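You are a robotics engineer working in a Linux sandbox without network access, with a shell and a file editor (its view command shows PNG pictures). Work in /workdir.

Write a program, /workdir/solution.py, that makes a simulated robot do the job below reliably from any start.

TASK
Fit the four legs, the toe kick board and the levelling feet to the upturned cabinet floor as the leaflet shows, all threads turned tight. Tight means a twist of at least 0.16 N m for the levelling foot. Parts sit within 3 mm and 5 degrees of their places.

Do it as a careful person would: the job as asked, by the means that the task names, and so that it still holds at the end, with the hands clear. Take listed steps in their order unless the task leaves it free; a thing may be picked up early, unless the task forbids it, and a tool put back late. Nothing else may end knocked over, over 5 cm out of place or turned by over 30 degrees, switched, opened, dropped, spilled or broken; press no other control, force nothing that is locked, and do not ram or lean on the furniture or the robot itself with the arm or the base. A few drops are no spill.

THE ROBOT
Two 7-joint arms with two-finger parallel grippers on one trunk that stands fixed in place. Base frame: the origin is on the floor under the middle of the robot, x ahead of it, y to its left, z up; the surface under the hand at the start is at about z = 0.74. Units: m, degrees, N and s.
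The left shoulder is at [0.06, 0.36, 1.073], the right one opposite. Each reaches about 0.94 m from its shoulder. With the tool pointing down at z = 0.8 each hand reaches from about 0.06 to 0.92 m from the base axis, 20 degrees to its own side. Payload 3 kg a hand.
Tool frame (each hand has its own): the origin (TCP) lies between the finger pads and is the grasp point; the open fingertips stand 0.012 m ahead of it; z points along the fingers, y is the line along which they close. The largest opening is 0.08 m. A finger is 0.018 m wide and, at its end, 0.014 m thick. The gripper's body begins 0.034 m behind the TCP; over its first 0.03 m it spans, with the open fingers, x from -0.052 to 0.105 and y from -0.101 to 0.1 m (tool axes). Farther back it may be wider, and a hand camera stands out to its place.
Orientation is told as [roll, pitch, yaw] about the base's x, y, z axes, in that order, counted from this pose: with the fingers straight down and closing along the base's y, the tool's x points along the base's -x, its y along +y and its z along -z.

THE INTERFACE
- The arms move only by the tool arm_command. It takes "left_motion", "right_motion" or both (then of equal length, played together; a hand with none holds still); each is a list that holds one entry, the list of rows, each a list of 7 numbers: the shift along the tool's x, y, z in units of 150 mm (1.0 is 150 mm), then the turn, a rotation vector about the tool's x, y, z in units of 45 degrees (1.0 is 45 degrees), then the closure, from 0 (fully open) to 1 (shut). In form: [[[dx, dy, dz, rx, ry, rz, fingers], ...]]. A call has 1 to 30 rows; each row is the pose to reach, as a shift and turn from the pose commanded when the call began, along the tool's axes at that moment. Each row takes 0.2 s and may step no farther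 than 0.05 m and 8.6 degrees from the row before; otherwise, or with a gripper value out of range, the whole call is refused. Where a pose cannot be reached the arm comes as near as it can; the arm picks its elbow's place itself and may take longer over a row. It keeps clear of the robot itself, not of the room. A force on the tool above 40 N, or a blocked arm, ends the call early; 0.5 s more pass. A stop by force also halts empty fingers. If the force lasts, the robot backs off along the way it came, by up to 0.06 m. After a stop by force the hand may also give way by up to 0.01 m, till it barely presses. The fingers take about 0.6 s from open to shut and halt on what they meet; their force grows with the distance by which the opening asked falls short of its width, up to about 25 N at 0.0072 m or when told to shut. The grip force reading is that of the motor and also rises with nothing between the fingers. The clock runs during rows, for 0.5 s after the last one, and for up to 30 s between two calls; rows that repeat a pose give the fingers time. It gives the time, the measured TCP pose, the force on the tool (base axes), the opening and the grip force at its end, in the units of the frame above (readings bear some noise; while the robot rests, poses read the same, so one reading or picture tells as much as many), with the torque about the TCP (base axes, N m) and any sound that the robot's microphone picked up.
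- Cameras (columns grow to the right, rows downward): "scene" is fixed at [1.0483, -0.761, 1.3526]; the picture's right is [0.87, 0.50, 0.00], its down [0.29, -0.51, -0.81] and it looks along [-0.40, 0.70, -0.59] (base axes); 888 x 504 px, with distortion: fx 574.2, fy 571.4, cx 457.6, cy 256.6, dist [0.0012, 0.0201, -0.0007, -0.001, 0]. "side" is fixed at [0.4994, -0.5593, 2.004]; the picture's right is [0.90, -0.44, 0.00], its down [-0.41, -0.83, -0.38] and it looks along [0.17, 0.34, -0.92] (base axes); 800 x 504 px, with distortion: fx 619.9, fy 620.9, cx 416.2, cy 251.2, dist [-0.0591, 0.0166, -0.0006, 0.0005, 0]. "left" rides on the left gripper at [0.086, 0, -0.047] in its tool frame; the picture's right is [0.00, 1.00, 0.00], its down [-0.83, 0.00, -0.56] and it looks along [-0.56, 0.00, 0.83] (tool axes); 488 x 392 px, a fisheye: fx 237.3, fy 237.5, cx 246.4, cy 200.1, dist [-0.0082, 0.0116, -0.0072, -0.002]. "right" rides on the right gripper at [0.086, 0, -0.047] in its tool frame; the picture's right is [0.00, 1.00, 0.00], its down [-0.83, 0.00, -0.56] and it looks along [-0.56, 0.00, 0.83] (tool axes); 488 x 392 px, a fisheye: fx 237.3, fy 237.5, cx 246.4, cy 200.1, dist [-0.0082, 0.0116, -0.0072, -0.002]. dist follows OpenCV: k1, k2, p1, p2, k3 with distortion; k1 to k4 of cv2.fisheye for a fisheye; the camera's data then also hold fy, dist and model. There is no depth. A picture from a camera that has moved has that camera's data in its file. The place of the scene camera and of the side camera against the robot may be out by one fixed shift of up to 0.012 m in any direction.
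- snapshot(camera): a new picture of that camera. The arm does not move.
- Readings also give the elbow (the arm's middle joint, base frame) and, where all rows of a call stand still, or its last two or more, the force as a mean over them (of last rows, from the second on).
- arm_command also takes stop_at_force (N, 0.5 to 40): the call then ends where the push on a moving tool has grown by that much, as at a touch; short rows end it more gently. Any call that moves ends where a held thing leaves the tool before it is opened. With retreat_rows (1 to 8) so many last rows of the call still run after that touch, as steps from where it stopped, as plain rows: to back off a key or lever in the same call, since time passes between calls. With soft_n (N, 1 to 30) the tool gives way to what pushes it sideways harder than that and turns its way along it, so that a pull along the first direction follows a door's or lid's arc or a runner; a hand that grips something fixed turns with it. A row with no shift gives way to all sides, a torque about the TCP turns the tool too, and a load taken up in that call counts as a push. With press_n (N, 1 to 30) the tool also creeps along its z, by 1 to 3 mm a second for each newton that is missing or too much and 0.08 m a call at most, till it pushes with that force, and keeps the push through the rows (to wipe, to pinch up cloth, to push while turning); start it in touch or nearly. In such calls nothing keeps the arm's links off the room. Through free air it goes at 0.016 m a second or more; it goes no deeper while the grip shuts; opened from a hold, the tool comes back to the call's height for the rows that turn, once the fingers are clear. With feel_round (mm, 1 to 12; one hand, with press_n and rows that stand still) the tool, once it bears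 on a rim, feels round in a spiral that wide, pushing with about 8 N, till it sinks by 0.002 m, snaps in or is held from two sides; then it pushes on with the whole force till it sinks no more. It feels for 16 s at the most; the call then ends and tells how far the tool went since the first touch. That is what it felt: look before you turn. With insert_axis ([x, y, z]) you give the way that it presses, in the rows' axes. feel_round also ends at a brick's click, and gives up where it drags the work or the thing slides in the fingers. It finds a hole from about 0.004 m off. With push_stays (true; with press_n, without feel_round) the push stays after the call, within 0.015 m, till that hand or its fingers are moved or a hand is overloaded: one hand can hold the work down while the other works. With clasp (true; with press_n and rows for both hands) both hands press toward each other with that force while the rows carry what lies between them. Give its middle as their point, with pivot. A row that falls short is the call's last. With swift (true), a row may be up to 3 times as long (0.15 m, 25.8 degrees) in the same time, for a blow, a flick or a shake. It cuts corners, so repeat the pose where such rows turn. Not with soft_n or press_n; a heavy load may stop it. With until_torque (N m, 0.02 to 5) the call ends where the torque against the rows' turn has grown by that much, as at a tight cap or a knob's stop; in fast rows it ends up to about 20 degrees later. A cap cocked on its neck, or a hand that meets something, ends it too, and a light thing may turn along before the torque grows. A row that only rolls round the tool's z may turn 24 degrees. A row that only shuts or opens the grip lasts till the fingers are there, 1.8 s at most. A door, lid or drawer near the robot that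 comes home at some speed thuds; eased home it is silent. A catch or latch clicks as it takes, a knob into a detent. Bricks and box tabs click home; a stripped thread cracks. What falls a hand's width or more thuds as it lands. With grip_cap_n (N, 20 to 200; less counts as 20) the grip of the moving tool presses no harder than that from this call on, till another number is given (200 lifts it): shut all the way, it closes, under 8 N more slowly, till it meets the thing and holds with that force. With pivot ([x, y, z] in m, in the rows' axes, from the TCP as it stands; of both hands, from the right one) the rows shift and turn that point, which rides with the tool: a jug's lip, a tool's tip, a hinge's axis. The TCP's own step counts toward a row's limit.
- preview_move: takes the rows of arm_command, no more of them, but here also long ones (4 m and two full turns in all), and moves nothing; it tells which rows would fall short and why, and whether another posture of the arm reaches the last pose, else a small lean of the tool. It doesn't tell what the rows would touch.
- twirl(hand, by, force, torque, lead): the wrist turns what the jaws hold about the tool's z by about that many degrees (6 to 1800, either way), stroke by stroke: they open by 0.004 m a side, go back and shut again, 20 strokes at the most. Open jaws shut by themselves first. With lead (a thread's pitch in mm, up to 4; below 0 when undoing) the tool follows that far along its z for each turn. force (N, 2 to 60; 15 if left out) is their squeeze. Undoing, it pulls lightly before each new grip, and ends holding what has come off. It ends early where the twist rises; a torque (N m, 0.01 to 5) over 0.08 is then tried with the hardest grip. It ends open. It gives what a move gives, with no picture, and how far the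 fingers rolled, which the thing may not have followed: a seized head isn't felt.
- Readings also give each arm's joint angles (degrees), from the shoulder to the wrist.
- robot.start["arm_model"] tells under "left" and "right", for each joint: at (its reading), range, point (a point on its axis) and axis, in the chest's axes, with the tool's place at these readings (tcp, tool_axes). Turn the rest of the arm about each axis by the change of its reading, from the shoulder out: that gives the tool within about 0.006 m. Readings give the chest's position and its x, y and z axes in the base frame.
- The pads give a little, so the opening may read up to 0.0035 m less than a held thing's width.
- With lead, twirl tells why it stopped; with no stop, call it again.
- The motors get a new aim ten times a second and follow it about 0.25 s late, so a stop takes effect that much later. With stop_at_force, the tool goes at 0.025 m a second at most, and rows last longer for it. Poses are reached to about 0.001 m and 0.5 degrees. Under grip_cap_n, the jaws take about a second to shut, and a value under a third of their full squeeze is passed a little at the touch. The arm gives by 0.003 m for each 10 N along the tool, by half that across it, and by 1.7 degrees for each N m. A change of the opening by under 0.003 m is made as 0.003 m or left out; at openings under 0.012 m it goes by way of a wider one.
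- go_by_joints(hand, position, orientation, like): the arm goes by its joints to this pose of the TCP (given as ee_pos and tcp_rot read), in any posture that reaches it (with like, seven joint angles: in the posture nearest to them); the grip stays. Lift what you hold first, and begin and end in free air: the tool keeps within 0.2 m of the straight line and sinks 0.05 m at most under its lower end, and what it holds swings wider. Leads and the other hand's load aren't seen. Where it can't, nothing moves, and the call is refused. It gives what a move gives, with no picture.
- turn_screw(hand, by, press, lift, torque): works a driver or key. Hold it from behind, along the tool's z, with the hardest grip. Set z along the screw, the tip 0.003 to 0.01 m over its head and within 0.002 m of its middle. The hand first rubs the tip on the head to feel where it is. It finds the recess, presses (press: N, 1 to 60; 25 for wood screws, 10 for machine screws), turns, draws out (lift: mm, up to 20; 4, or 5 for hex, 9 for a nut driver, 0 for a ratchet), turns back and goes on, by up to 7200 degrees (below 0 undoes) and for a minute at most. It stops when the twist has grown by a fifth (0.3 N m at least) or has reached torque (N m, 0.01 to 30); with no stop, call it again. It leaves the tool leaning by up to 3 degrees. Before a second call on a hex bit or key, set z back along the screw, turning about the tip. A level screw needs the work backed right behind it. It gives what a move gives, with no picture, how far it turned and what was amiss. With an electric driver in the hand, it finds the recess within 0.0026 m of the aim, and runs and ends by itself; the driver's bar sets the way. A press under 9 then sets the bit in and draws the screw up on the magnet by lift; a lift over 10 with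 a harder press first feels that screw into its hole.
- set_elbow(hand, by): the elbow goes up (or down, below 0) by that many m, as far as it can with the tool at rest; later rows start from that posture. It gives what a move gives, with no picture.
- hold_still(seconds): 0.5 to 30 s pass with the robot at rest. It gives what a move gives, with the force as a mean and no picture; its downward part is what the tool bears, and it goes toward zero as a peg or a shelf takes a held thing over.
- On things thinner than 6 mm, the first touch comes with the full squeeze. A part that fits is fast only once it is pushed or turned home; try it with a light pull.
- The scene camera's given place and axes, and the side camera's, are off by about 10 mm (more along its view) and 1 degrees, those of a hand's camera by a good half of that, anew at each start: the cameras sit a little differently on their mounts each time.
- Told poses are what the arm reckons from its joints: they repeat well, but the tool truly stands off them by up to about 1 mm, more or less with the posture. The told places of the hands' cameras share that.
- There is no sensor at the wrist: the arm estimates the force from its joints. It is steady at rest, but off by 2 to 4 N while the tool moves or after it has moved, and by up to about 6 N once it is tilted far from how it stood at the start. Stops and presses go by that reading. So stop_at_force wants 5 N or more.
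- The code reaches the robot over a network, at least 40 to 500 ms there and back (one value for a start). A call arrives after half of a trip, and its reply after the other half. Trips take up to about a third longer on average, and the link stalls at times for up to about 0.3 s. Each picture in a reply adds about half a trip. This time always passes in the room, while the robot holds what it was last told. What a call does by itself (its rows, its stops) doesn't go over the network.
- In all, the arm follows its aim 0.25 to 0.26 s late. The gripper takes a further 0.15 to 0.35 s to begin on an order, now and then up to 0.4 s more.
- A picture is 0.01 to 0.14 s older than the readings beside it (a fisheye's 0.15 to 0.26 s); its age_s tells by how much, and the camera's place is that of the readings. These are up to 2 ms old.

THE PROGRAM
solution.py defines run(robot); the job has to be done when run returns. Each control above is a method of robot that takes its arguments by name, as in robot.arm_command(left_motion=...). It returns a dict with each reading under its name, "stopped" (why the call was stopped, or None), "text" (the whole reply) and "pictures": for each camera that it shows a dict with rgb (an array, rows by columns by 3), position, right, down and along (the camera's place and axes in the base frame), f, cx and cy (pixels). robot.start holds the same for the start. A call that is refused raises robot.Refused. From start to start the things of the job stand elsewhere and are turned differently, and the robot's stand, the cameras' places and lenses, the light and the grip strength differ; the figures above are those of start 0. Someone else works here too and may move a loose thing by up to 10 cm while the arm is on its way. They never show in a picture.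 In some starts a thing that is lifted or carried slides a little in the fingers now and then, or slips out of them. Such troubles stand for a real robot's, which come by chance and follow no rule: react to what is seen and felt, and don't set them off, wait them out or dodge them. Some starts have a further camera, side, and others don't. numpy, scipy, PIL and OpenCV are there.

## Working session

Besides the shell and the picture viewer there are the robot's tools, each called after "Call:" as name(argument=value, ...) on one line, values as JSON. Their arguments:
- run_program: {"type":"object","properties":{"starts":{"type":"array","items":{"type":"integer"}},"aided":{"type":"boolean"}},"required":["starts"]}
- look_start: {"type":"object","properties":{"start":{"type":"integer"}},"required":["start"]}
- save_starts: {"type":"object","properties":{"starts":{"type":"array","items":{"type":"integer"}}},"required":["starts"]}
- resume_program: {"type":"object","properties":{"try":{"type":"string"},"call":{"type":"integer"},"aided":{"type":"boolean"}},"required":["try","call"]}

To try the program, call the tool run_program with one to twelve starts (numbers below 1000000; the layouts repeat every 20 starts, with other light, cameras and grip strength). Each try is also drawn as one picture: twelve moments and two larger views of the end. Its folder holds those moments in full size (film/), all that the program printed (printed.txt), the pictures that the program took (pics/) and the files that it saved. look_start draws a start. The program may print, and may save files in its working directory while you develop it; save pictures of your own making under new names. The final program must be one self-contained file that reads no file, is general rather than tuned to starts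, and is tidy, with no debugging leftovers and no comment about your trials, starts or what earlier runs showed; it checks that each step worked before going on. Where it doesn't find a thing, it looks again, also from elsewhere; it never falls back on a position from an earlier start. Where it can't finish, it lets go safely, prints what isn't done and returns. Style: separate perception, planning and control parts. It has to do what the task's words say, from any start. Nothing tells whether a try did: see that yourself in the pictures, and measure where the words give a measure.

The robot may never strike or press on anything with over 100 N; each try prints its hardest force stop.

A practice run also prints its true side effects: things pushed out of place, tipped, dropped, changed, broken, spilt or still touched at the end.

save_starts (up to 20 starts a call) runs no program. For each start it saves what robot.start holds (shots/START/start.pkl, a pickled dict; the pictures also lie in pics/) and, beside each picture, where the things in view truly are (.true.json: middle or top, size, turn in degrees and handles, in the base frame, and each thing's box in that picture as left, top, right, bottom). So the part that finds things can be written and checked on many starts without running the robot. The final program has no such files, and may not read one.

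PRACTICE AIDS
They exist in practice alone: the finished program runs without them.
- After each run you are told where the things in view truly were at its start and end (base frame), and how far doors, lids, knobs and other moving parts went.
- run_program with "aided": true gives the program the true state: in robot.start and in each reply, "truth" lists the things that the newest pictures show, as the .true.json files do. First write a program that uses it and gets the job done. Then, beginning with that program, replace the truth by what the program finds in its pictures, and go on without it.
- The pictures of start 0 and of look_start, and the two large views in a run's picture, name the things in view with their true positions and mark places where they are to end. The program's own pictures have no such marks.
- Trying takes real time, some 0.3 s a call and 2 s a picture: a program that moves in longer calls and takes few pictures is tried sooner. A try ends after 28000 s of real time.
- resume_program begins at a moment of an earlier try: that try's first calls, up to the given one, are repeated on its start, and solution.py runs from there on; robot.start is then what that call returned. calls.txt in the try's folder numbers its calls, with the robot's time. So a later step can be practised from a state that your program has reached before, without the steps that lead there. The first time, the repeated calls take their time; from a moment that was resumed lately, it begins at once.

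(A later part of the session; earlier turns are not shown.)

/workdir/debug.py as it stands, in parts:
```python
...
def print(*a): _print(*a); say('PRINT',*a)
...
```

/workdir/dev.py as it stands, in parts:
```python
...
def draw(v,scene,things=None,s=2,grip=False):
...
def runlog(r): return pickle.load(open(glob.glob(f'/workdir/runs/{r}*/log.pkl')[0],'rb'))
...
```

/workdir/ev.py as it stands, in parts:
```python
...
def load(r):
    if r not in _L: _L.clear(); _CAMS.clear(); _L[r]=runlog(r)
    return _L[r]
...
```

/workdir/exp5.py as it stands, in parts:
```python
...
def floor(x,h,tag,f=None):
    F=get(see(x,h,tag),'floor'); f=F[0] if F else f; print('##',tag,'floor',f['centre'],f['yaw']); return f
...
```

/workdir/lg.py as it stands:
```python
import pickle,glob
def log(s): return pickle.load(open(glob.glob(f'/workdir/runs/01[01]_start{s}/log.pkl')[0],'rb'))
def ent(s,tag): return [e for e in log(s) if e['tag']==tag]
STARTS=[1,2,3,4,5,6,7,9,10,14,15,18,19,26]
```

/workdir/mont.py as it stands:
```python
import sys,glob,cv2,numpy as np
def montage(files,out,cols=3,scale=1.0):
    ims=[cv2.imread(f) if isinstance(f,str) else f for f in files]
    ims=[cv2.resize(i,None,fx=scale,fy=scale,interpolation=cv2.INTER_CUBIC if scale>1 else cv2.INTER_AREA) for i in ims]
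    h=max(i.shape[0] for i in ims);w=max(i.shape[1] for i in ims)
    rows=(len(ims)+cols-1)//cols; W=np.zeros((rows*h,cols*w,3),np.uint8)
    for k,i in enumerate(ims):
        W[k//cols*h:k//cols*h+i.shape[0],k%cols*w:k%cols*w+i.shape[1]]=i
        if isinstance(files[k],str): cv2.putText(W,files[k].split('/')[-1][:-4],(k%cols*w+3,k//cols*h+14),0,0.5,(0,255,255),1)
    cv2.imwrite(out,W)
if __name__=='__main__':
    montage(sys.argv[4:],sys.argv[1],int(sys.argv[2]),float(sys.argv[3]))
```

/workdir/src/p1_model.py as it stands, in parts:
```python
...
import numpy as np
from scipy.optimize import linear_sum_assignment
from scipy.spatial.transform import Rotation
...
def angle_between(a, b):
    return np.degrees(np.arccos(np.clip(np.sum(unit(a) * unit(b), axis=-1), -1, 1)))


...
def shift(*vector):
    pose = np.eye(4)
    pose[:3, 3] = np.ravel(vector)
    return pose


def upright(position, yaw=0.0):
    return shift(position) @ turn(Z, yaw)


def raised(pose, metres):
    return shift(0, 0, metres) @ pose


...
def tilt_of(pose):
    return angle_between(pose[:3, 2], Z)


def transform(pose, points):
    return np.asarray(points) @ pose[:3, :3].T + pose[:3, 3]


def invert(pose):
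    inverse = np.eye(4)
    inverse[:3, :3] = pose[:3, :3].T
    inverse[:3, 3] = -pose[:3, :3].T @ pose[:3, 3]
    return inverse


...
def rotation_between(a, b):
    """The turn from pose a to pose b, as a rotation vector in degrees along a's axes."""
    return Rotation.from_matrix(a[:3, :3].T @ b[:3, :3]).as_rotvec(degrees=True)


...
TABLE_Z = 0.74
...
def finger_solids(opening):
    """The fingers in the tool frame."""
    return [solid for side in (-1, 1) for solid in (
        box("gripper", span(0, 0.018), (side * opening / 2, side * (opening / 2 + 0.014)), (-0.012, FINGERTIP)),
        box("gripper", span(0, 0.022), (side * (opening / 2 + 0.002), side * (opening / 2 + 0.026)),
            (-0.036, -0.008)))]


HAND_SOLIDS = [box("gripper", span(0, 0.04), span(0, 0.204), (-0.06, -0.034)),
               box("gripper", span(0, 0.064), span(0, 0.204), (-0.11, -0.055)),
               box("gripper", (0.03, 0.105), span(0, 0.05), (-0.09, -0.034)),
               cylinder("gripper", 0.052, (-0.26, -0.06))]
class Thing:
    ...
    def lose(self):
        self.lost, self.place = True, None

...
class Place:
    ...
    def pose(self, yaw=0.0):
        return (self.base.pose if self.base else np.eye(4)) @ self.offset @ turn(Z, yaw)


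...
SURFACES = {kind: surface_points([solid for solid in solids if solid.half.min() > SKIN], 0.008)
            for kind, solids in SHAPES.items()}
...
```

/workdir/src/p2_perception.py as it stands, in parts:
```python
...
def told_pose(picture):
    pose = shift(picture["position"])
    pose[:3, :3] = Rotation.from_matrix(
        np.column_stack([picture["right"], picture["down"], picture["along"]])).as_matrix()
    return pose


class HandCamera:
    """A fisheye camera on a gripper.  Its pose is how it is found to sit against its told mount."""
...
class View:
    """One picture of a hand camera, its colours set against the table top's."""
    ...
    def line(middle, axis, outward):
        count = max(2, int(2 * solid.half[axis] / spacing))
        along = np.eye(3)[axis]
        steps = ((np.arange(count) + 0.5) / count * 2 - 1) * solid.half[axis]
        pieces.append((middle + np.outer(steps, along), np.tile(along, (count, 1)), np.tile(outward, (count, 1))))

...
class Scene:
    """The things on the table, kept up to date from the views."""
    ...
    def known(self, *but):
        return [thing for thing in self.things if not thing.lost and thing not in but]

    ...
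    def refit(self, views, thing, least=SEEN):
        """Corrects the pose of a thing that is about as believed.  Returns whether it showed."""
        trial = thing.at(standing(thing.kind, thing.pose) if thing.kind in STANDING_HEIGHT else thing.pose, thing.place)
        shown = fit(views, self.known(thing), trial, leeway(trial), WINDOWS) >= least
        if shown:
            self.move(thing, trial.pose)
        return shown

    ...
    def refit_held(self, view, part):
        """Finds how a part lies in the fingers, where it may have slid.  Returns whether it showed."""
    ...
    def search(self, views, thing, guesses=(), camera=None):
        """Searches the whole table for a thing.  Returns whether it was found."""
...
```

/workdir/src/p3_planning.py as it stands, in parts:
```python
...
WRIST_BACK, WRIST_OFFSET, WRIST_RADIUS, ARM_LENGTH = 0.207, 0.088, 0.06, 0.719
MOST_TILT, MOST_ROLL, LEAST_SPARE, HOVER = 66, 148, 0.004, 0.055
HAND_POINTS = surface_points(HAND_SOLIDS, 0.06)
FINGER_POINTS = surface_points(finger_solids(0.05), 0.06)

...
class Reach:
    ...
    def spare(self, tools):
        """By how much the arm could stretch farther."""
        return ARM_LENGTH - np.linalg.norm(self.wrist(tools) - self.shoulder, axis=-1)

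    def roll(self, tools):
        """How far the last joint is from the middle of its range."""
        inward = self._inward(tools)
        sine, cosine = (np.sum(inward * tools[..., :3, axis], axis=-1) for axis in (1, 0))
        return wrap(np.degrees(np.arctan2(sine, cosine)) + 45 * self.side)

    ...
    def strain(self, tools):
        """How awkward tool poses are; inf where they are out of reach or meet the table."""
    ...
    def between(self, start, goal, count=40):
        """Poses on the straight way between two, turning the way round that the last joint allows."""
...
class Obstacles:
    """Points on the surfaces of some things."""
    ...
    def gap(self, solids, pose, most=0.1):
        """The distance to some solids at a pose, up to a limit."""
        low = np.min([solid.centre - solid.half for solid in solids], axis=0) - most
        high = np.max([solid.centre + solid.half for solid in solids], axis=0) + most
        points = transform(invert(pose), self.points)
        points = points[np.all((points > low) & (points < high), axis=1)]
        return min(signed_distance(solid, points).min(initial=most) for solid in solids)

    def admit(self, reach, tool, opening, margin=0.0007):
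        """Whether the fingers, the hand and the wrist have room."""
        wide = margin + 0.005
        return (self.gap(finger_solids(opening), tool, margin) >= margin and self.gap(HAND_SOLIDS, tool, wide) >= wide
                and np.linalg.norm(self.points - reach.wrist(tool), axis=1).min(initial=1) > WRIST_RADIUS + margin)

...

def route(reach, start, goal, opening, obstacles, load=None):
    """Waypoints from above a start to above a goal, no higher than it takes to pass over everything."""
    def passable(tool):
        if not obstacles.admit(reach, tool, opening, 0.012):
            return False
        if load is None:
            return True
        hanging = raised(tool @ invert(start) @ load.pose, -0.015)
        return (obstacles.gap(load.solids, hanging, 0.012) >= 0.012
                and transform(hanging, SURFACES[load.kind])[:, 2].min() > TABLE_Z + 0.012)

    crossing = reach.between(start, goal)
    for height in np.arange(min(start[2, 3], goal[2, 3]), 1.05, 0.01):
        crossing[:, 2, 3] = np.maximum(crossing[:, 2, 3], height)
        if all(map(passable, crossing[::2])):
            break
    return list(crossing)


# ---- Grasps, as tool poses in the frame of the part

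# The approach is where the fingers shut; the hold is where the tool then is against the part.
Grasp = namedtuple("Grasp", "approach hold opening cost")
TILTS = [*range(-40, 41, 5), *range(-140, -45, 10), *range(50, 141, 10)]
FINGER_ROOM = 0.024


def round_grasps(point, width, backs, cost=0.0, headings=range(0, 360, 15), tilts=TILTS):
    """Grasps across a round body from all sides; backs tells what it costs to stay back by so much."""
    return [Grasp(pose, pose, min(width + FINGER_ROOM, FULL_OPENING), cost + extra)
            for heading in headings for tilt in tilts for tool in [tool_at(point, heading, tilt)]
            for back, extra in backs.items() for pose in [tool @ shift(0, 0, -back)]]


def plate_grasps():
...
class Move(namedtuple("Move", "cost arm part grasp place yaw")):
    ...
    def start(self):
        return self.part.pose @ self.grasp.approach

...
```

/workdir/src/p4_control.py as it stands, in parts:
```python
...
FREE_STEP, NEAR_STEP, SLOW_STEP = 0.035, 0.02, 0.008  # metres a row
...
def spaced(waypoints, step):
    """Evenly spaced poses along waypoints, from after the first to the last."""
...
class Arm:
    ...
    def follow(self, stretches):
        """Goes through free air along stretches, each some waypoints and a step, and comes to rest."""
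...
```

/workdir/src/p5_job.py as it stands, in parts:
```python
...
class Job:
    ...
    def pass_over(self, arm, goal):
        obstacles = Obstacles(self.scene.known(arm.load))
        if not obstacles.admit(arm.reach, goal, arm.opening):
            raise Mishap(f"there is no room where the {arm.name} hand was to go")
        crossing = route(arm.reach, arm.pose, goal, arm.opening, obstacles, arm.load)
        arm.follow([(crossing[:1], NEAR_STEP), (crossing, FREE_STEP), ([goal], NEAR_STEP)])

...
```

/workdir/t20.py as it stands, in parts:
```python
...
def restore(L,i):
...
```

```bash
cd /workdir && ls runs/025_start103 runs/025_start104 && cat runs/025_start103/printed.txt && echo ---- && cat runs/025_start104/printed.txt && echo ---- && sed -n 1,5p runs/025_start103/calls.txt && grep -n "left the tool" runs/025_start10*/calls.txt | cut -c1-300; cat brief.sh; cat dev.py
```

```text
runs/025_start103:
calls.txt
film
film.png
pics
printed.txt
solution.py

runs/025_start104:
calls.txt
film
film.png
pics
printed.txt
solution.py
Trying again: the foot left the fingers
Not done, since a foot is not to be found: 4 x foot
----
Trying again: the foot does not lie in the fingers as it should
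Trying another way: the foot does not lie in the fingers as it should
Trying another way: there is no way to put the part down as it is held
----
1 2.8 s arm_command
2 6.5 s arm_command
3 6.8 s snapshot
4 11.0 s arm_command
5 11.4 s snapshot
#!/bin/bash
# brief.sh run  : key lines of a run's log
grep -E "MOVE|INJECT|PRINT|search|False|END|Error|misfit|PASS|WIPE" runs/$1/out.txt | tail -n +${2:-5} | sed 's/  */ /g; s/\[ /[/g; s/Trying again: //' | grep -v "injected drop" | cut -c1-${3:-150}
import glob,numpy as np,cv2,time
for f in sorted(glob.glob('/workdir/src/p*.py')): exec(compile(open(f).read(),f,'exec'))
import mont
from lg import *
np.set_printoptions(precision=2,suppress=True,linewidth=170)
def P4(p,R): T=shift(p); T[:3,:3]=R; return T
def mkview(cams,e):
    if e['h'] not in cams: cams[e['h']]=HandCamera(e['pic'],P4(e['p'],e['R']))
    v=View(cams[e['h']],e['pic'],e['w']); v.rgb=e['pic']['rgb']; return v
def from_truth(T):
    out=[]
    for t in T:
        n=t['name']; c=np.array(t['centre']); P=upright(c,t['yaw'])
        if t['tilt']>20: continue
        if 'floor' in n: out.append(Thing('floor',P@shift(0,0,-.002)))
        if 'leg' in n: out.append(Thing('leg',P@shift(0,0,-.028)))
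        if 'foot' in n: out.append(Thing('foot',P@shift(0,0,.0053)))
        if 'board' in n: out.append(Thing('board',P@shift(0,.028,0)))
    return out+[Thing('rack',upright([.76,.1,.77])),Thing('holder',upright([.76,-.5,.74]))]
def draw(v,scene,things=None,s=2,grip=False):
    im=cv2.resize((255*(v.rgb/255.)**.7).astype('uint8'),None,fx=s,fy=s,interpolation=cv2.INTER_CUBIC)[...,::-1].copy()
    for t in things or scene:
        e=visible_edges(v,t,scene)
        if not len(e.points): continue
        o,k=measure_edges(v,e,2)
        for u,g in zip(e.pixels,k&(abs(o)<1.3)): cv2.circle(im,tuple(int(x) for x in ((u+.5)*s-.5)*4),3,(0,255,255) if g else (0,0,255),-1,cv2.LINE_AA,2)
    if grip:
        for so in v.gripper.solids:
            P=outline(so,transform(invert(v.gripper.pose),v.pose[:3,3]),.002)[0]
            for u in v.project(transform(v.gripper.pose,P)): cv2.circle(im,tuple(int(x) for x in u*s),1,(255,0,0),-1)
    return im

def calcams(s):
    import pickle
    C=pickle.load(open('/workdir/cal.pkl','rb'))[s]; D=pickle.load(open('/workdir/dims.pkl','rb'))[1]; cams={}
    for e in log(s):
        if e['h'] not in cams: cams[e['h']]=HandCamera(e['pic'],P4(e['p'],e['R'])); cams[e['h']].pose=D.get((s,e['h']),C[e['h']])
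    return cams
import pickle
def runlog(r): return pickle.load(open(glob.glob(f'/workdir/runs/{r}*/log.pkl')[0],'rb'))
KINDS=['floor','rack','holder','board']+['leg']*4+['foot']*4
_CAMS={}
def rv(L,i):
    e=L[i]; key=(id(L),e['h'])
    if key not in _CAMS: _CAMS[key]=HandCamera(e['pic'],P4(e['p'],e['R']))
    c=_CAMS[key]; c.pose=[x for x in L if x['h']==e['h']][-1]['cam']
    v=View(c,e['pic'],e['w']); v.rgb=e['pic']['rgb']; return v
def rscene(L,i): return [Thing(k,p) for k,p in zip(KINDS,L[i]['poses'])]
def show(L,ids,out='pics/m.png',cols=3,s=1.2,grip=False,nxt=0):
    mont.montage([draw(rv(L,i),[t for t in rscene(L,min(i+nxt,len(L)-1)) if t.pose is not None],s=s,grip=grip) for i in ids],out,cols,1.0)
```

```bash
cd /workdir && tail -n 45 runs/025_start103/calls.txt | tr '\n' ';' ; echo; ls runs/025_start103/film runs/025_start104/pics | head -150 | tr '\n' ' '
```

```text
228 531.7 s arm_command;229 532.0 s snapshot;230 536.3 s arm_command;231 536.6 s snapshot;232 539.6 s arm_command;233 539.9 s snapshot;234 544.8 s arm_command;235 545.1 s snapshot;236 553.7 s arm_command;237 558.1 s arm_command;238 558.5 s snapshot;239 562.8 s arm_command;240 563.1 s snapshot;241 566.0 s arm_command;242 566.4 s snapshot;243 571.2 s arm_command;244 571.5 s snapshot;245 579.8 s arm_command;246 584.3 s arm_command;247 584.6 s snapshot;248 588.9 s arm_command;249 589.2 s snapshot;250 592.1 s arm_command;251 592.4 s snapshot;252 597.3 s arm_command;253 597.6 s snapshot;254 605.1 s arm_command;255 609.2 s arm_command;256 609.6 s snapshot;257 613.8 s arm_command;258 614.1 s snapshot;259 617.0 s arm_command;260 617.3 s snapshot;261 622.2 s arm_command;262 622.5 s snapshot;263 630.5 s arm_command;264 635.4 s arm_command;265 635.8 s snapshot;266 640.0 s arm_command;267 640.3 s snapshot;268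 643.2 s arm_command;269 643.5 s snapshot;270 647.7 s arm_command;271 648.1 s snapshot;272 655.5 s arm_command;
runs/025_start103/film: 00_0s.png 01_29s.png 02_73s.png 03_109s.png 04_146s.png 05_187s.png 06_224s.png 07_282s.png 08_353s.png 09_438s.png 10_545s.png 11_656s.png  runs/025_start104/pics: 000_left.json 000_left.png 000_right.json 000_right.png 000_scene.json 000_scene.png 000_side.json 000_side.png 004_right.json 004_right.png 006_right.json 006_right.png 009_right.json 009_right.png 011_right.json 011_right.png 017_left.json 017_left.png 019_left.json 019_left.png 022_left.json 022_left.png 024_left.json 024_left.png 028_left.json 028_left.png 031_left.json 031_left.png 033_left.json 033_left.png 036_left.json 036_left.png 040_right.json 040_right.png 043_right.json 043_right.png 045_right.json 045_right.png 048_right.json 048_right.png 052_right.json 052_right.png 061_right.json 061_right.png 065_right.json 065_right.png 071_right.json 071_right.png 073_right.json 073_right.png 075_right.json 075_right.png 081_right.json 081_right.png 084_right.json 084_right.png 088_right.json 088_right.png 093_right.json 093_right.png 096_right.json 096_right.png 098_right.json 098_right.png 103_right.json 103_right.png 107_right.json 107_right.png 111_left.json 111_left.png 117_left.json 117_left.png 119_left.json 119_left.png 122_left.json 122_left.png 127_left.json 127_left.png 130_left.json 130_left.png 134_left.json 134_left.png 139_left.json 139_left.png 142_left.json 142_left.png 144_left.json 144_left.png 149_left.json 149_left.png 152_left.json 152_left.png 157_right.json 157_right.png 159_right.json 159_right.png 162_right.json 162_right.png 164_right.json 164_right.png 167_right.json 167_right.png 173_right.json 173_right.png 176_right.json 176_right.png 178_right.json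 178_right.png 185_right.json 185_right.png 189_right.json 189_right.png 192_right.json 192_right.png 195_right.json 195_right.png 197_right.json 197_right.png 199_right.json 199_right.png 202_right.json 202_right.png 208_right.json 208_right.png 210_right.json 210_right.png 212_right.json 212_right.png 218_right.json 218_right.png 222_right.json 222_right.png 225_right.json 225_right.png 230_right.json 
```

View /workdir/runs/025_start104/film.png

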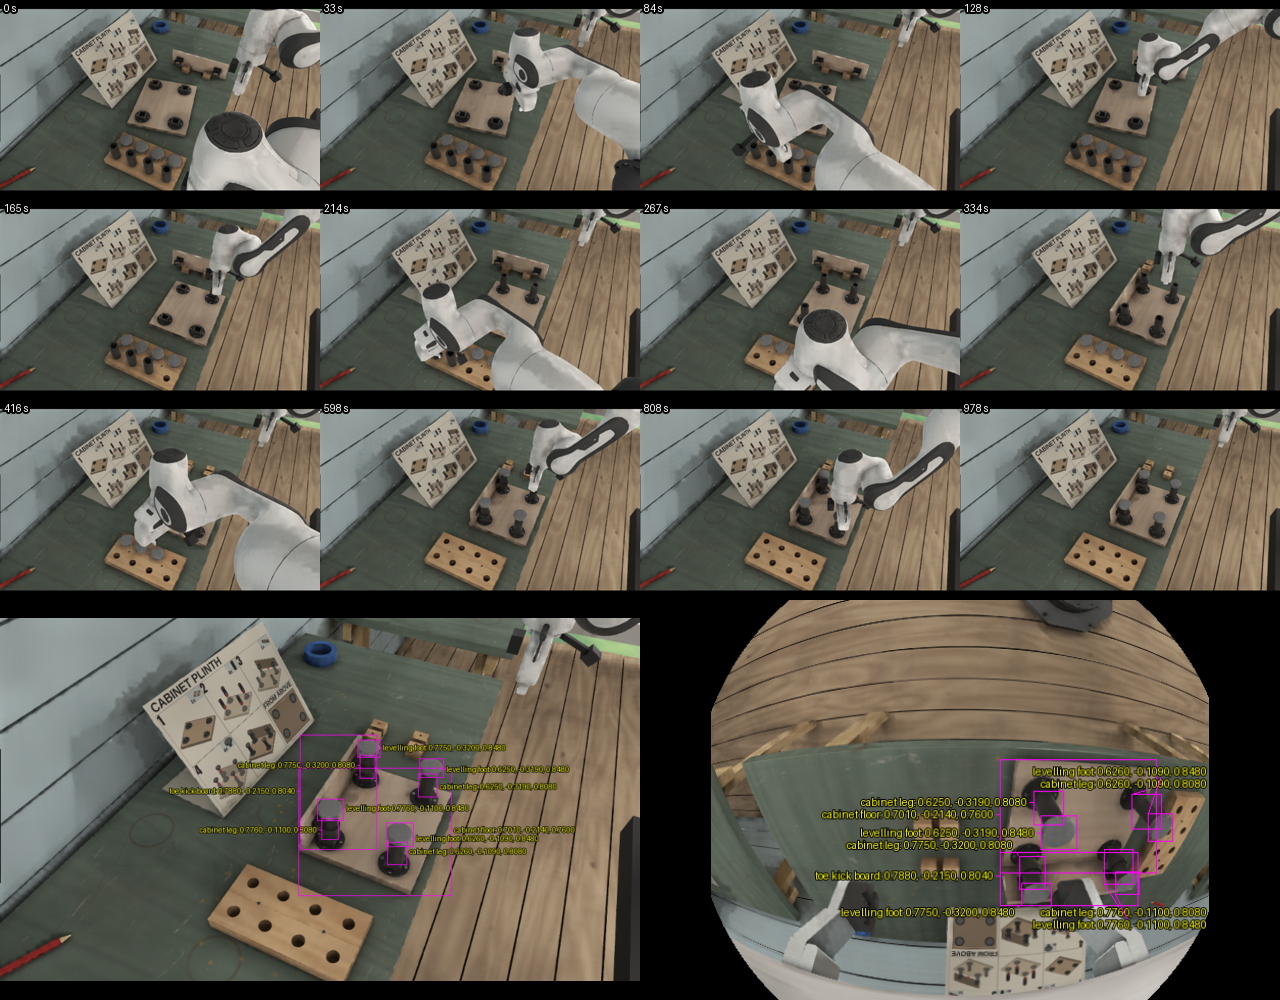

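```bash
cd /workdir && grep -n hold_still runs/025_start104/calls.txt; awk '$1>=225 && $1<=275' runs/025_start104/calls.txt | tr '\n' ';'; ls runs/025_start104/pics | grep png | tr '\n' ' ' | cut -c800-; cat mont.py
```

```text
200:200 392.5 s hold_still
202:202 394.3 s hold_still
225 449.2 s arm_command;226 449.4 s snapshot;227 454.7 s arm_command;228 454.9 s snapshot;229 456.7 s arm_command;230 456.8 s snapshot;231 458.4 s arm_command;232 459.6 s arm_command;233 460.7 s arm_command;234 461.9 s arm_command;235 462.1 s snapshot;236 463.5 s arm_command;237 465.3 s arm_command;238 465.6 s snapshot;239 469.5 s arm_command;240 469.7 s preview_move;241 474.8 s arm_command;242 475.0 s snapshot;243 476.5 s arm_command;244 479.6 s arm_command;245 481.6 s arm_command;246 483.8 s arm_command;247 484.0 s snapshot;248 488.8 s arm_command;249 488.9 s snapshot;250 490.8 s arm_command;251 490.9 s snapshot;252 492.6 s arm_command;253 493.8 s arm_command;254 494.8 s arm_command;255 496.0 s arm_command;256 496.2 s snapshot;257 498.1 s arm_command;258 499.9 s arm_command;259 500.1 s snapshot;260 500.4 s preview_move;261 503.9 s arm_command;262 504.1 s snapshot;263 505.7 s arm_command;264 508.8 s arm_command;265 510.5 s arm_command;266 512.8 s arm_command;267 513.0 s snapshot;268 517.1 s arm_command;269 517.3 s snapshot;270 519.1 s arm_command;271 519.3 s snapshot;272 521.2 s arm_command;273 522.4 s arm_command;274 523.5 s arm_command;275 524.7 s arm_command;.png 199_right.png 202_right.png 208_right.png 210_right.png 212_right.png 218_right.png 222_right.png 225_right.png 230_right.png 232_right.png 242_left.png 245_left.png 247_left.png 249_left.png 255_right.png 260_right.png 262_right.png 264_right.png 269_right.png 273_right.png 277_left.png 282_left.png 285_left.png 287_left.png 292_left.png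 295_left.png 298_left.png 303_left.png 306_left.png 308_left.png 313_left.png 316_left.png 320_right.png 328_right.png 330_right.png 338_right.png 340_right.png 347_right.png 350_right.png 357_right.png 361_right.png 363_right.png 365_right.png 367_right.png 
import sys,glob,cv2,numpy as np
def montage(files,out,cols=3,scale=1.0):
    ims=[cv2.imread(f) if isinstance(f,str) else f for f in files]
    ims=[cv2.resize(i,None,fx=scale,fy=scale,interpolation=cv2.INTER_CUBIC if scale>1 else cv2.INTER_AREA) for i in ims]
    h=max(i.shape[0] for i in ims);w=max(i.shape[1] for i in ims)
    rows=(len(ims)+cols-1)//cols; W=np.zeros((rows*h,cols*w,3),np.uint8)
    for k,i in enumerate(ims):
        W[k//cols*h:k//cols*h+i.shape[0],k%cols*w:k%cols*w+i.shape[1]]=i
        if isinstance(files[k],str): cv2.putText(W,files[k].split('/')[-1][:-4],(k%cols*w+3,k//cols*h+14),0,0.5,(0,255,255),1)
    cv2.imwrite(out,W)
if __name__=='__main__':
    montage(sys.argv[4:],sys.argv[1],int(sys.argv[2]),float(sys.argv[3]))
```

```bash
cd /workdir && awk '$1>=185 && $1<=224' runs/025_start104/calls.txt | tr '\n' ';'; P=runs/025_start104/pics; python mont.py pics/m.png 3 0.9 $P/178_right.png $P/185_right.png $P/189_right.png $P/192_right.png $P/195_right.png $P/197_right.png $P/199_right.png $P/202_right.png $P/208_right.png
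```

```text
185 367.1 s arm_command;186 368.4 s arm_command;187 369.5 s arm_command;188 369.6 s snapshot;189 371.4 s arm_command;190 373.3 s arm_command;191 373.4 s snapshot;192 373.9 s preview_move;193 378.0 s arm_command;194 378.2 s snapshot;195 379.8 s arm_command;196 382.9 s arm_command;197 388.5 s arm_command;198 390.8 s arm_command;199 391.0 s snapshot;200 392.5 s hold_still;201 392.7 s snapshot;202 394.3 s hold_still;203 397.1 s arm_command;204 398.3 s arm_command;205 399.5 s arm_command;206 401.4 s arm_command;207 404.5 s arm_command;208 407.3 s arm_command;209 412.2 s arm_command;210 412.4 s snapshot;211 416.4 s arm_command;212 416.6 s snapshot;213 419.2 s arm_command;214 419.4 s snapshot;215 423.9 s arm_command;216 424.1 s snapshot;217 432.6 s arm_command;218 432.8 s preview_move;219 436.6 s arm_command;220 440.2 s arm_command;221 440.4 s snapshot;222 441.9 s arm_command;223 445.0 s arm_command;224 447.0 s arm_command;
```

View /workdir/pics/m.png

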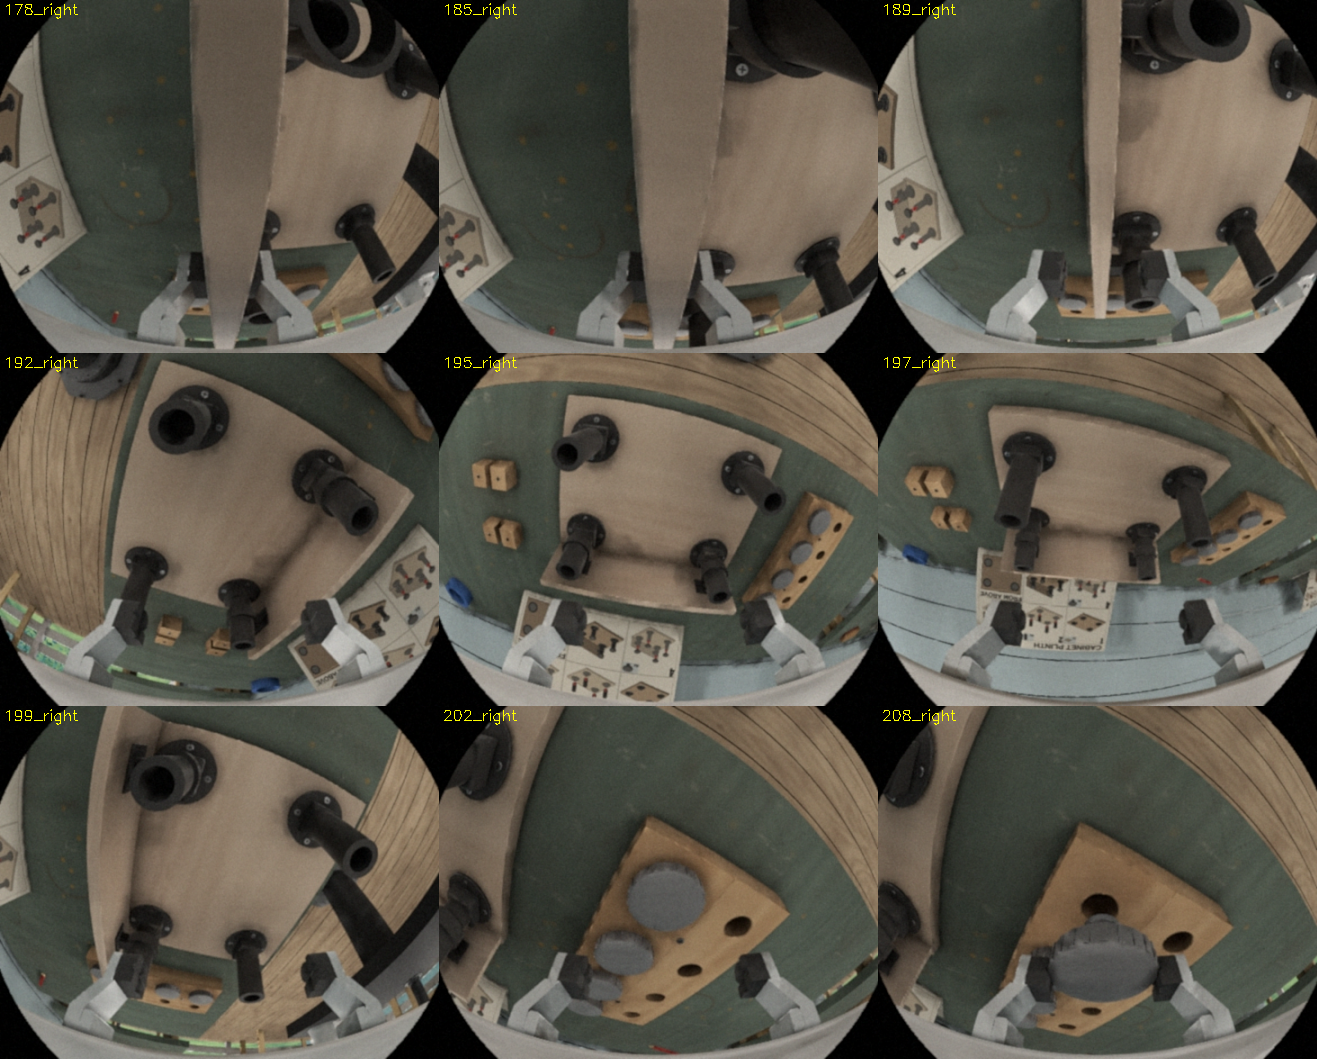

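```bash
cd /workdir && P=runs/025_start104/pics; python mont.py pics/m.png 3 0.9 $P/222_right.png $P/225_right.png $P/230_right.png $P/232_right.png $P/242_left.png $P/245_left.png
```

```text
(no output)
```

View /workdir/pics/m.png

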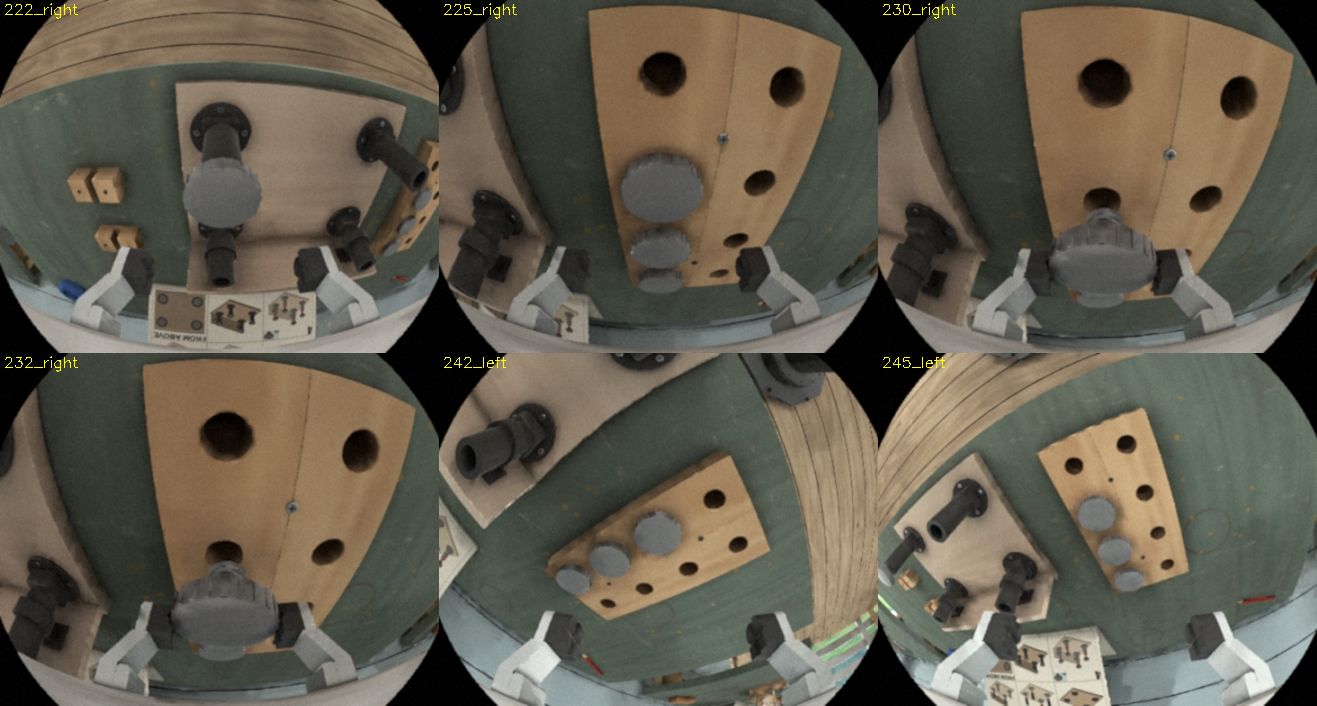

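```bash
cd /workdir && cat runs/025_start104/pics/230_right.json | cut -c1-600; cat > t27.py <<'EOF'
from dev import *
import json
D='runs/025_start104/pics/'
def pic(n):
    p=json.load(open(D+n+'.json')); p['rgb']=cv2.imread(D+n+'.png')[...,::-1].copy(); return p
import pickle
p0=pic('000_right')
mount=np.eye(4)
# told mount from the task's figures
L=runlog('024_start13'); mount=[e for e in L if e['h']=='right'][0]['mount']
cam=HandCamera(p0,told_pose(p0)@invert(mount))
def V(n,w=.08):
    p=pic(n); v=View(cam,p,w); v.rgb=p['rgb']; return v
sc=Scene()
vs=[V(n+'_right') for n in ('004','006','009','011')]; sc.views.extend(vs)
print(sc.search(vs,sc.floor,camera=cam),sc.floor.pose[:3,3],cam.pose[:3,3]*1e3)
sc.rack.pose=upright([.76,.1,.77]); sc.rack.lost=False
for f,pl in zip(sc.feet,sc.stands['foot']): f.pose,f.place,f.lost=pl.pose(),pl,False
sc.feet[0].lose()
sc.floor.lose()
v=V('225_right',.074)
print(sc.refit([v],sc.rack),sc.refit([v],sc.feet[1]),sc.feet[1].pose[:3,3]*1e3, v.told_tool[:3,3]*1e3)
v2=V('230_right',.0484); print(v2.told_tool[:3,3]*1e3,angle_between(v2.told_tool[:3,2],-Z))
f=sc.feet[1]; f.place=None; f.pose=raised(f.pose,.039)
print(transform(invert(v2.told_tool),f.pose[:3,3])*1e3)
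im0=draw(v2,sc.known(),[f],s=2.5)
_fit=fit
def fit(*a,**k):
    r=_fit(*a,**k); print(round(r,2),end=' '); return r
print(sc.refit_held(v2,f))
cv2.imwrite('pics/m.png',im0[300:900,300:1000])
EOF
python t27.py
```

```text
{"position": [0.6331, 0.0653, 0.8637], "right": [-0.0051, 0.9999, 0.0106], "down": [0.7884, -0.0025, 0.6152], "along": [0.6152, 0.0115, -0.7883], "f": 237.3, "cx": 246.4, "cy": 200.1, "fy": 237.5, "dist": [-0.0082, 0.0116, -0.0072, -0.002], "model": "fisheye", "age_s": 0.207}
True [ 0.82 -0.2   0.76] [-0.89  1.1  -0.45]
True True [723.87  67.74 769.97] [723.76  68.22 836.94]
[723.    67.23 822.21] 3.7948805487180253
[-0.01  0.38 13.27]
True
```

View /workdir/pics/m.png

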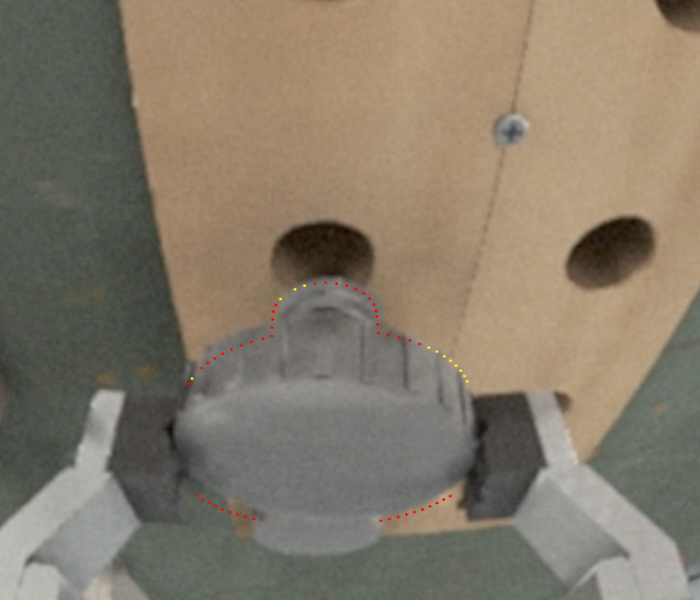

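```bash
cd /workdir && cat >> t27.py <<'EOF'
import dev
def f2(*a,**k):
    r=_fit(*a,**k); print(round(r,2),end=' '); return r
dev.fit=f2
base=sc.stands['foot'][1].pose()
for name in ('230_right','232_right'):
  v2=V(name,.0484)
  for dz in (.036,.038,.039,.040,.042):
    f.pose=raised(shift(.72387,.06774,.77),dz); print(name,dz,sc.refit_held(v2,f),transform(invert(v2.told_tool),f.pose[:3,3])*1e3,tilt_of(f.pose))
cv2.imwrite('pics/m.png',draw(v2,sc.known(),[f],s=2.5)[300:900,300:1000])
v=V('225_right',.074); print(rotation_between(v.told_tool,v2.told_tool), v.told_tool, v2.told_tool)
EOF
python t27.py
```

```text
True [ 0.82 -0.2   0.76] [-0.89  1.1  -0.45]
True True [723.87  67.74 769.97] [723.76  68.22 836.94]
[723.    67.23 822.21] 3.7948805487180253
[-0.01  0.38 13.27]
True
0.42 0.56 0.56 0.53 0.68 0.69 0.52 0.34 0.11 0.4 0.21 0.21 0.07 0.32 0.22 0.1 0.25 0.09 0.1 0.11 0.11 0.11 0.0 0.0 0.03 0.08 0.0 0.0 0.0 0.0 0.0 0.0 230_right 0.036 True [-0.41  1.22 15.93] 2.308035953479298
0.54 0.48 0.48 0.51 0.66 0.56 0.52 0.39 0.7 0.53 0.23 0.22 0.29 0.32 0.09 0.13 0.27 0.17 0.14 0.12 0.08 0.14 0.02 0.11 0.11 0.03 0.0 0.01 0.0 0.0 0.0 0.0 230_right 0.038 True [-0.52  1.22 16.04] 2.426765753259062
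0.29 0.5 0.5 0.53 0.62 0.56 0.53 0.41 0.7 0.53 0.28 0.13 0.39 0.32 0.22 0.17 0.28 0.22 0.14 0.24 0.07 0.14 0.02 0.09 0.13 0.03 0.0 0.01 0.0 0.0 0.0 0.0 230_right 0.039 True [-0.42  1.21 15.95] 2.3001288520665026
0.23 0.52 0.52 0.56 0.61 0.56 0.53 0.67 0.69 0.53 0.37 0.11 0.44 0.34 0.21 0.09 0.29 0.22 0.12 0.23 0.09 0.13 0.08 0.11 0.11 0.03 0.0 0.03 0.08 0.0 0.0 0.0 230_right 0.04 True [-0.41  1.22 15.93] 2.308035953479298
0.18 0.55 0.55 0.59 0.56 0.48 0.46 0.65 0.56 0.53 0.41 0.7 0.51 0.27 0.22 0.3 0.31 0.09 0.17 0.29 0.17 0.1 0.24 0.08 0.14 0.02 0.11 0.01 0.04 0.0 0.0 0.0 230_right 0.042 True [-0.52  1.22 16.04] 2.426765753259062
0.4 0.68 0.68 0.59 0.62 0.68 0.55 0.38 0.11 0.41 0.32 0.21 0.11 0.3 0.22 0.13 0.28 0.17 0.1 0.09 0.15 0.13 0.0 0.0 0.0 0.06 0.0 0.0 0.0 0.0 0.0 0.0 232_right 0.036 True [-0.32  1.15 15.86] 2.406413809218908
0.53 0.52 0.52 0.48 0.69 0.71 0.58 0.39 0.71 0.53 0.19 0.26 0.29 0.32 0.09 0.11 0.28 0.11 0.08 0.1 0.11 0.11 0.02 0.15 0.13 0.06 0.0 0.0 0.0 0.0 0.0 0.0 232_right 0.038 True [-0.62  1.23 16.18] 2.6513548029912664
0.29 0.54 0.54 0.56 0.63 0.64 0.58 0.43 0.69 0.56 0.34 0.13 0.4 0.32 0.21 0.09 0.29 0.23 0.11 0.22 0.08 0.11 0.03 0.15 0.13 0.03 0.0 0.0 0.0 0.0 0.0 0.0 232_right 0.039 True [-0.53  1.23 16.09] 2.561562021527049
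0.21 0.52 0.52 0.56 0.59 0.68 0.58 0.7 0.68 0.53 0.37 0.11 0.42 0.32 0.21 0.11 0.29 0.22 0.14 0.24 0.17 0.11 0.1 0.15 0.13 0.03 0.0 0.0 0.08 0.0 0.0 0.0 232_right 0.04 True [-0.8   1.21 14.79] 5.277516896038799
0.14 0.52 0.52 0.6 0.59 0.52 0.6 0.63 0.71 0.54 0.39 0.71 0.46 0.36 0.26 0.41 0.31 0.09 0.11 0.27 0.11 0.1 0.11 0.11 0.14 0.02 0.15 0.01 0.05 0.0 0.0 0.0 232_right 0.042 True [-0.62  1.23 16.18] 2.6513548029912664
[-0.34  1.35 -0.02] [[-1.   -0.01  0.09  0.72]
 [-0.01  1.    0.    0.07]
 [-0.09  0.   -1.    0.84]
 [ 0.    0.    0.    1.  ]] [[-1.   -0.01  0.07  0.72]
 [-0.01  1.    0.01  0.07]
 [-0.07  0.01 -1.    0.82]
 [ 0.    0.    0.    1.  ]]
```

```bash
cd /workdir && python - <<'EOF'
import re
p='src/p3_planning.py'; s=open(p).read()
old=s[s.index('def route('):s.index('# ---- Grasps, as tool poses')]
new='''def route(reach, start, goal, opening, obstacles, load=None):
    """Waypoints from above a start to above a goal, no higher than it takes to pass over everything.

    A load that could roll away is kept low all along, and well in from the table's edge.
    """
    def passable(tool):
        if not obstacles.admit(reach, tool, opening, 0.012):
            return False
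        if load is None:
            return True
        hanging = raised(tool @ invert(start) @ load.pose, -0.015)
        return (obstacles.gap(load.solids, hanging, 0.012) >= 0.012
                and transform(hanging, SURFACES[load.kind])[:, 2].min() > TABLE_Z + 0.012)

    crossing, lowest = reach.between(start, goal), min(start[2, 3], goal[2, 3])
    rolls = load is not None and load.solids[0].round
    if rolls:
        bent, from_ends = crossing.copy(), np.abs(crossing[:, 1, 3:] - crossing[[0, -1], 1, 3]).min(axis=1)
        bent[:, 0, 3] += np.minimum(from_ends / 0.05, 1) * (LANE - bent[:, 0, 3])
        if reach.spare(bent).min() > LEAST_SPARE:
            crossing = bent
    for height in np.arange(lowest, 1.05, 0.01):
        crossing[:, 2, 3] = np.maximum(crossing[:, 2, 3], height)
        if all(map(passable, crossing[::2])):
            break
    if rolls:
        for tool in crossing:
            while tool[2, 3] > lowest and passable(raised(tool, -0.01)) and reach.strain(raised(tool, -0.03)) < np.inf:
                tool[2, 3] -= 0.01
        crossing[:, 2, 3] = maximum_filter1d(crossing[:, 2, 3], 5)
    return list(crossing)


'''
s=s.replace(old,new)
s=s.replace("MOST_TILT, MOST_ROLL, LEAST_SPARE, HOVER = 66, 148, 0.004, 0.055\n","MOST_TILT, MOST_ROLL, LEAST_SPARE, HOVER = 66, 148, 0.004, 0.055\nLANE = 0.7  # how far ahead a part is both well in from the table's edge and well within reach\n")
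open(p,'w').write(s)
p='src/p1_model.py'; s=open(p).read()
s=s.replace("from scipy.optimize import","from scipy.ndimage import maximum_filter1d\nfrom scipy.optimize import")
open(p,'w').write(s)
p='src/p5_job.py'; s=open(p).read()
s=s.replace("(crossing, FREE_STEP), ([goal], NEAR_STEP)])","(crossing, NEAR_STEP if arm.load else FREE_STEP), ([goal], NEAR_STEP)])")
open(p,'w').write(s)
EOF
cat t20.py | head -50; grep -n "NEAR_STEP if" src/p5_job.py | awk '{print length($0)}'
```

```text
from t3 import *
def restore(L,i):
    j,sc=mkjob(); e=L[i]
    for t,p,l in zip(sc.things,e['poses'],e['lost']): t.pose,t.lost,t.place=p,l,None
    for _ in range(2):
        for t in sc.things[3:]:
            if t.place is None and not t.lost and (e['load'] is None or t is not sc.things[e['load']]): sc.note_place(t)
    arm=[a for a in j.arms if a.name==e['h']][0]; arm.pose=P4(e['p'],e['R']); arm.opening=e['w']
    if e['load'] is not None: arm.load=sc.things[e['load']]; arm.hold=invert(arm.load.pose)@arm.pose
    return j,sc,arm
if __name__=='__main__':
    L=runlog('022_start8'); j,sc,arm=restore(L,120); part=arm.load
    print([(t.kind,t.place.base.kind if t.place else None) for t in sc.things])
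    for m in itertools.islice(j.planner.next_moves([part]),3):
        print(desc(m)); ob=Obstacles(sc.known(part))
        for h in (0,.02,.042):
            T=raised(m.end,h); print(h,ob.gap(finger_solids(arm.opening),T),ob.gap(HAND_SOLIDS,T),np.linalg.norm(ob.points-arm.reach.wrist(T),axis=1).min())
122
```

```bash
cd /workdir && python - <<'EOF'
p='src/p5_job.py'; s=open(p).read()
s=s.replace("        arm.follow([(crossing[:1], NEAR_STEP), (crossing, NEAR_STEP if arm.load else FREE_STEP), ([goal], NEAR_STEP)])",
"        step = NEAR_STEP if arm.load else FREE_STEP\n        arm.follow([(crossing[:1], NEAR_STEP), (crossing, step), ([goal], NEAR_STEP)])")
open(p,'w').write(s)
EOF
cat > t28.py <<'EOF'
from t20 import *
import sys
L=runlog(sys.argv[1]); W=np.full((900,1300,3),255,np.uint8); k=0
for i,e in enumerate(L):
    if e['load'] is None or L[i-1]['load'] is not None or L[i+1]['load'] is None: continue
    j,sc,arm=restore(L,i); part=arm.load; goal=P4(L[i+1]['p'],L[i+1]['R']); ob=Obstacles(sc.known(part))
    t=time.time(); C=route(arm.reach,arm.pose,goal,arm.opening,ob,part); t=time.time()-t
    P=spaced([arm.pose]+C+[goal],.02); P2=[arm.pose]+P
    # corner cutting: moving mean of the rows
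    S=[]
    for a in range(len(P2)):
        q=P2[a].copy(); q[:3,3]=np.mean([P2[min(max(b,0),len(P2)-1)][:3,3] for b in range(a-1,a+2)],axis=0); S.append(q)
    g=[min(ob.gap(so,q@off) for q in S[2:-2]) for so,off in ((finger_solids(arm.opening),np.eye(4)),(HAND_SOLIDS,np.eye(4)),(part.solids,invert(arm.hold)))]
    print(i,part.kind,arm.name,f'{t:.1f}s rows',len(P),'gaps',np.array(g)*1e3,'spare',round(arm.reach.spare(np.array(P)).min()*1e3),'roll',round(np.abs(arm.reach.roll(np.array(P))).max()))
    col=[(255,0,0),(0,150,0),(0,0,255),(200,0,200),(0,150,200)][k%5]; k+=1
    X0=0 if part.kind=='leg' else 650
    for a,b in zip(P2,P2[1:]):
        f=lambda p:(X0+int((p[1,3]+.55)*850),int((.95-p[0,3])*1000)); h=lambda p:(X0+int((p[1,3]+.55)*850),450+int((1.0-p[2,3])*1700))
        cv2.line(W,f(a),f(b),col,1,cv2.LINE_AA); cv2.line(W,h(a),h(b),col,1,cv2.LINE_AA)
    for p in ob.points[::3]:
        W[min(int((.95-p[0])*1000),449),min(X0+int((p[1]+.55)*850),1299)]=120; W[min(450+int((1-p[2])*1700),899),min(X0+int((p[1]+.55)*850),1299)]=120
cv2.line(W,(0,400),(1300,400),(0,0,0)); cv2.imwrite('pics/m.png',W)
EOF
python t28.py 021_start7
```

```text
19 leg right 0.2s rows 28 gaps [30.07 63.52 18.19] spare 26 roll 70
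25 leg right 0.2s rows 27 gaps [42.28 37.95 27.05] spare 11 roll 52
31 leg left 0.1s rows 20 gaps [51.14 72.33 30.29] spare 36 roll 53
37 leg left 0.1s rows 23 gaps [41.89 31.15 29.95] spare 25 roll 47
47 board right 0.1s rows 23 gaps [ 91.74 100.    28.58] spare 33 roll 34Traceback (most recent call last):
  File "/workdir/t28.py", line 13, in <module>
    g=[min(ob.gap(so,q@off) for q in S[2:-2]) for so,off in ((finger_solids(arm.opening),np.eye(4)),(HAND_SOLIDS,np.eye(4)),(part.solids,invert(arm.hold)))]
       ~~~^^^^^^^^^^^^^^^^^^^^^^^^^^^^^^^^^^^
ValueError: min() iterable argument is empty
```

View /workdir/pics/m.png

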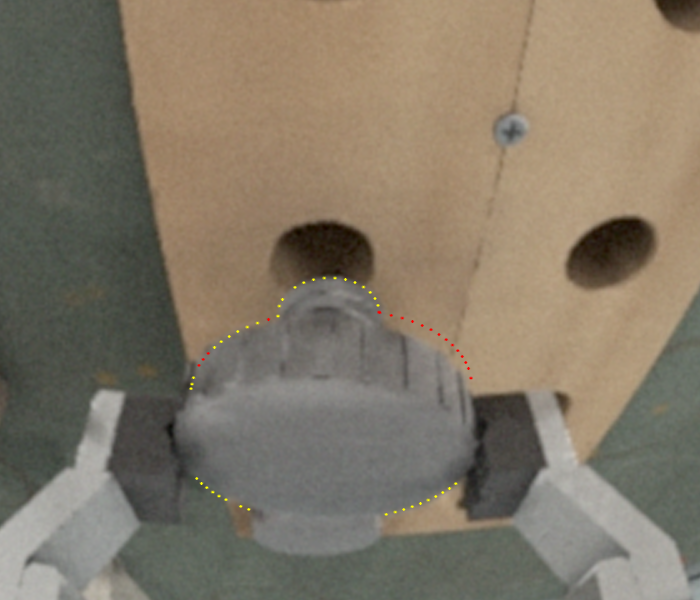

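```bash
cd /workdir && sed -i 's/    P=spaced(\[arm.pose\]+C+\[goal\],.02); P2=\[arm.pose\]+P/    P=spaced([arm.pose]+C+[goal],.02); P2=[arm.pose]+P\n    if len(P)<5: continue/' t28.py && python t28.py 021_start7
```

```text
19 leg right 0.2s rows 28 gaps [30.07 63.52 18.19] spare 26 roll 70
25 leg right 0.2s rows 27 gaps [42.28 37.95 27.05] spare 11 roll 52
31 leg left 0.2s rows 20 gaps [51.14 72.33 30.29] spare 36 roll 53
37 leg left 0.2s rows 23 gaps [41.89 31.15 29.95] spare 25 roll 47
47 board right 0.2s rows 23 gaps [ 91.74 100.    28.58] spare 33 roll 34
81 foot right 0.3s rows 26 gaps [27.12 24.36 30.34] spare 65 roll 51
87 foot right 0.2s rows 25 gaps [29.32 21.56 30.38] spare 33 roll 50
93 foot left 0.7s rows 17 gaps [22.86 24.65 30.22] spare 27 roll 54
99 foot left 0.5s rows 19 gaps [24.88 24.51 27.17] spare 18 roll 50
```

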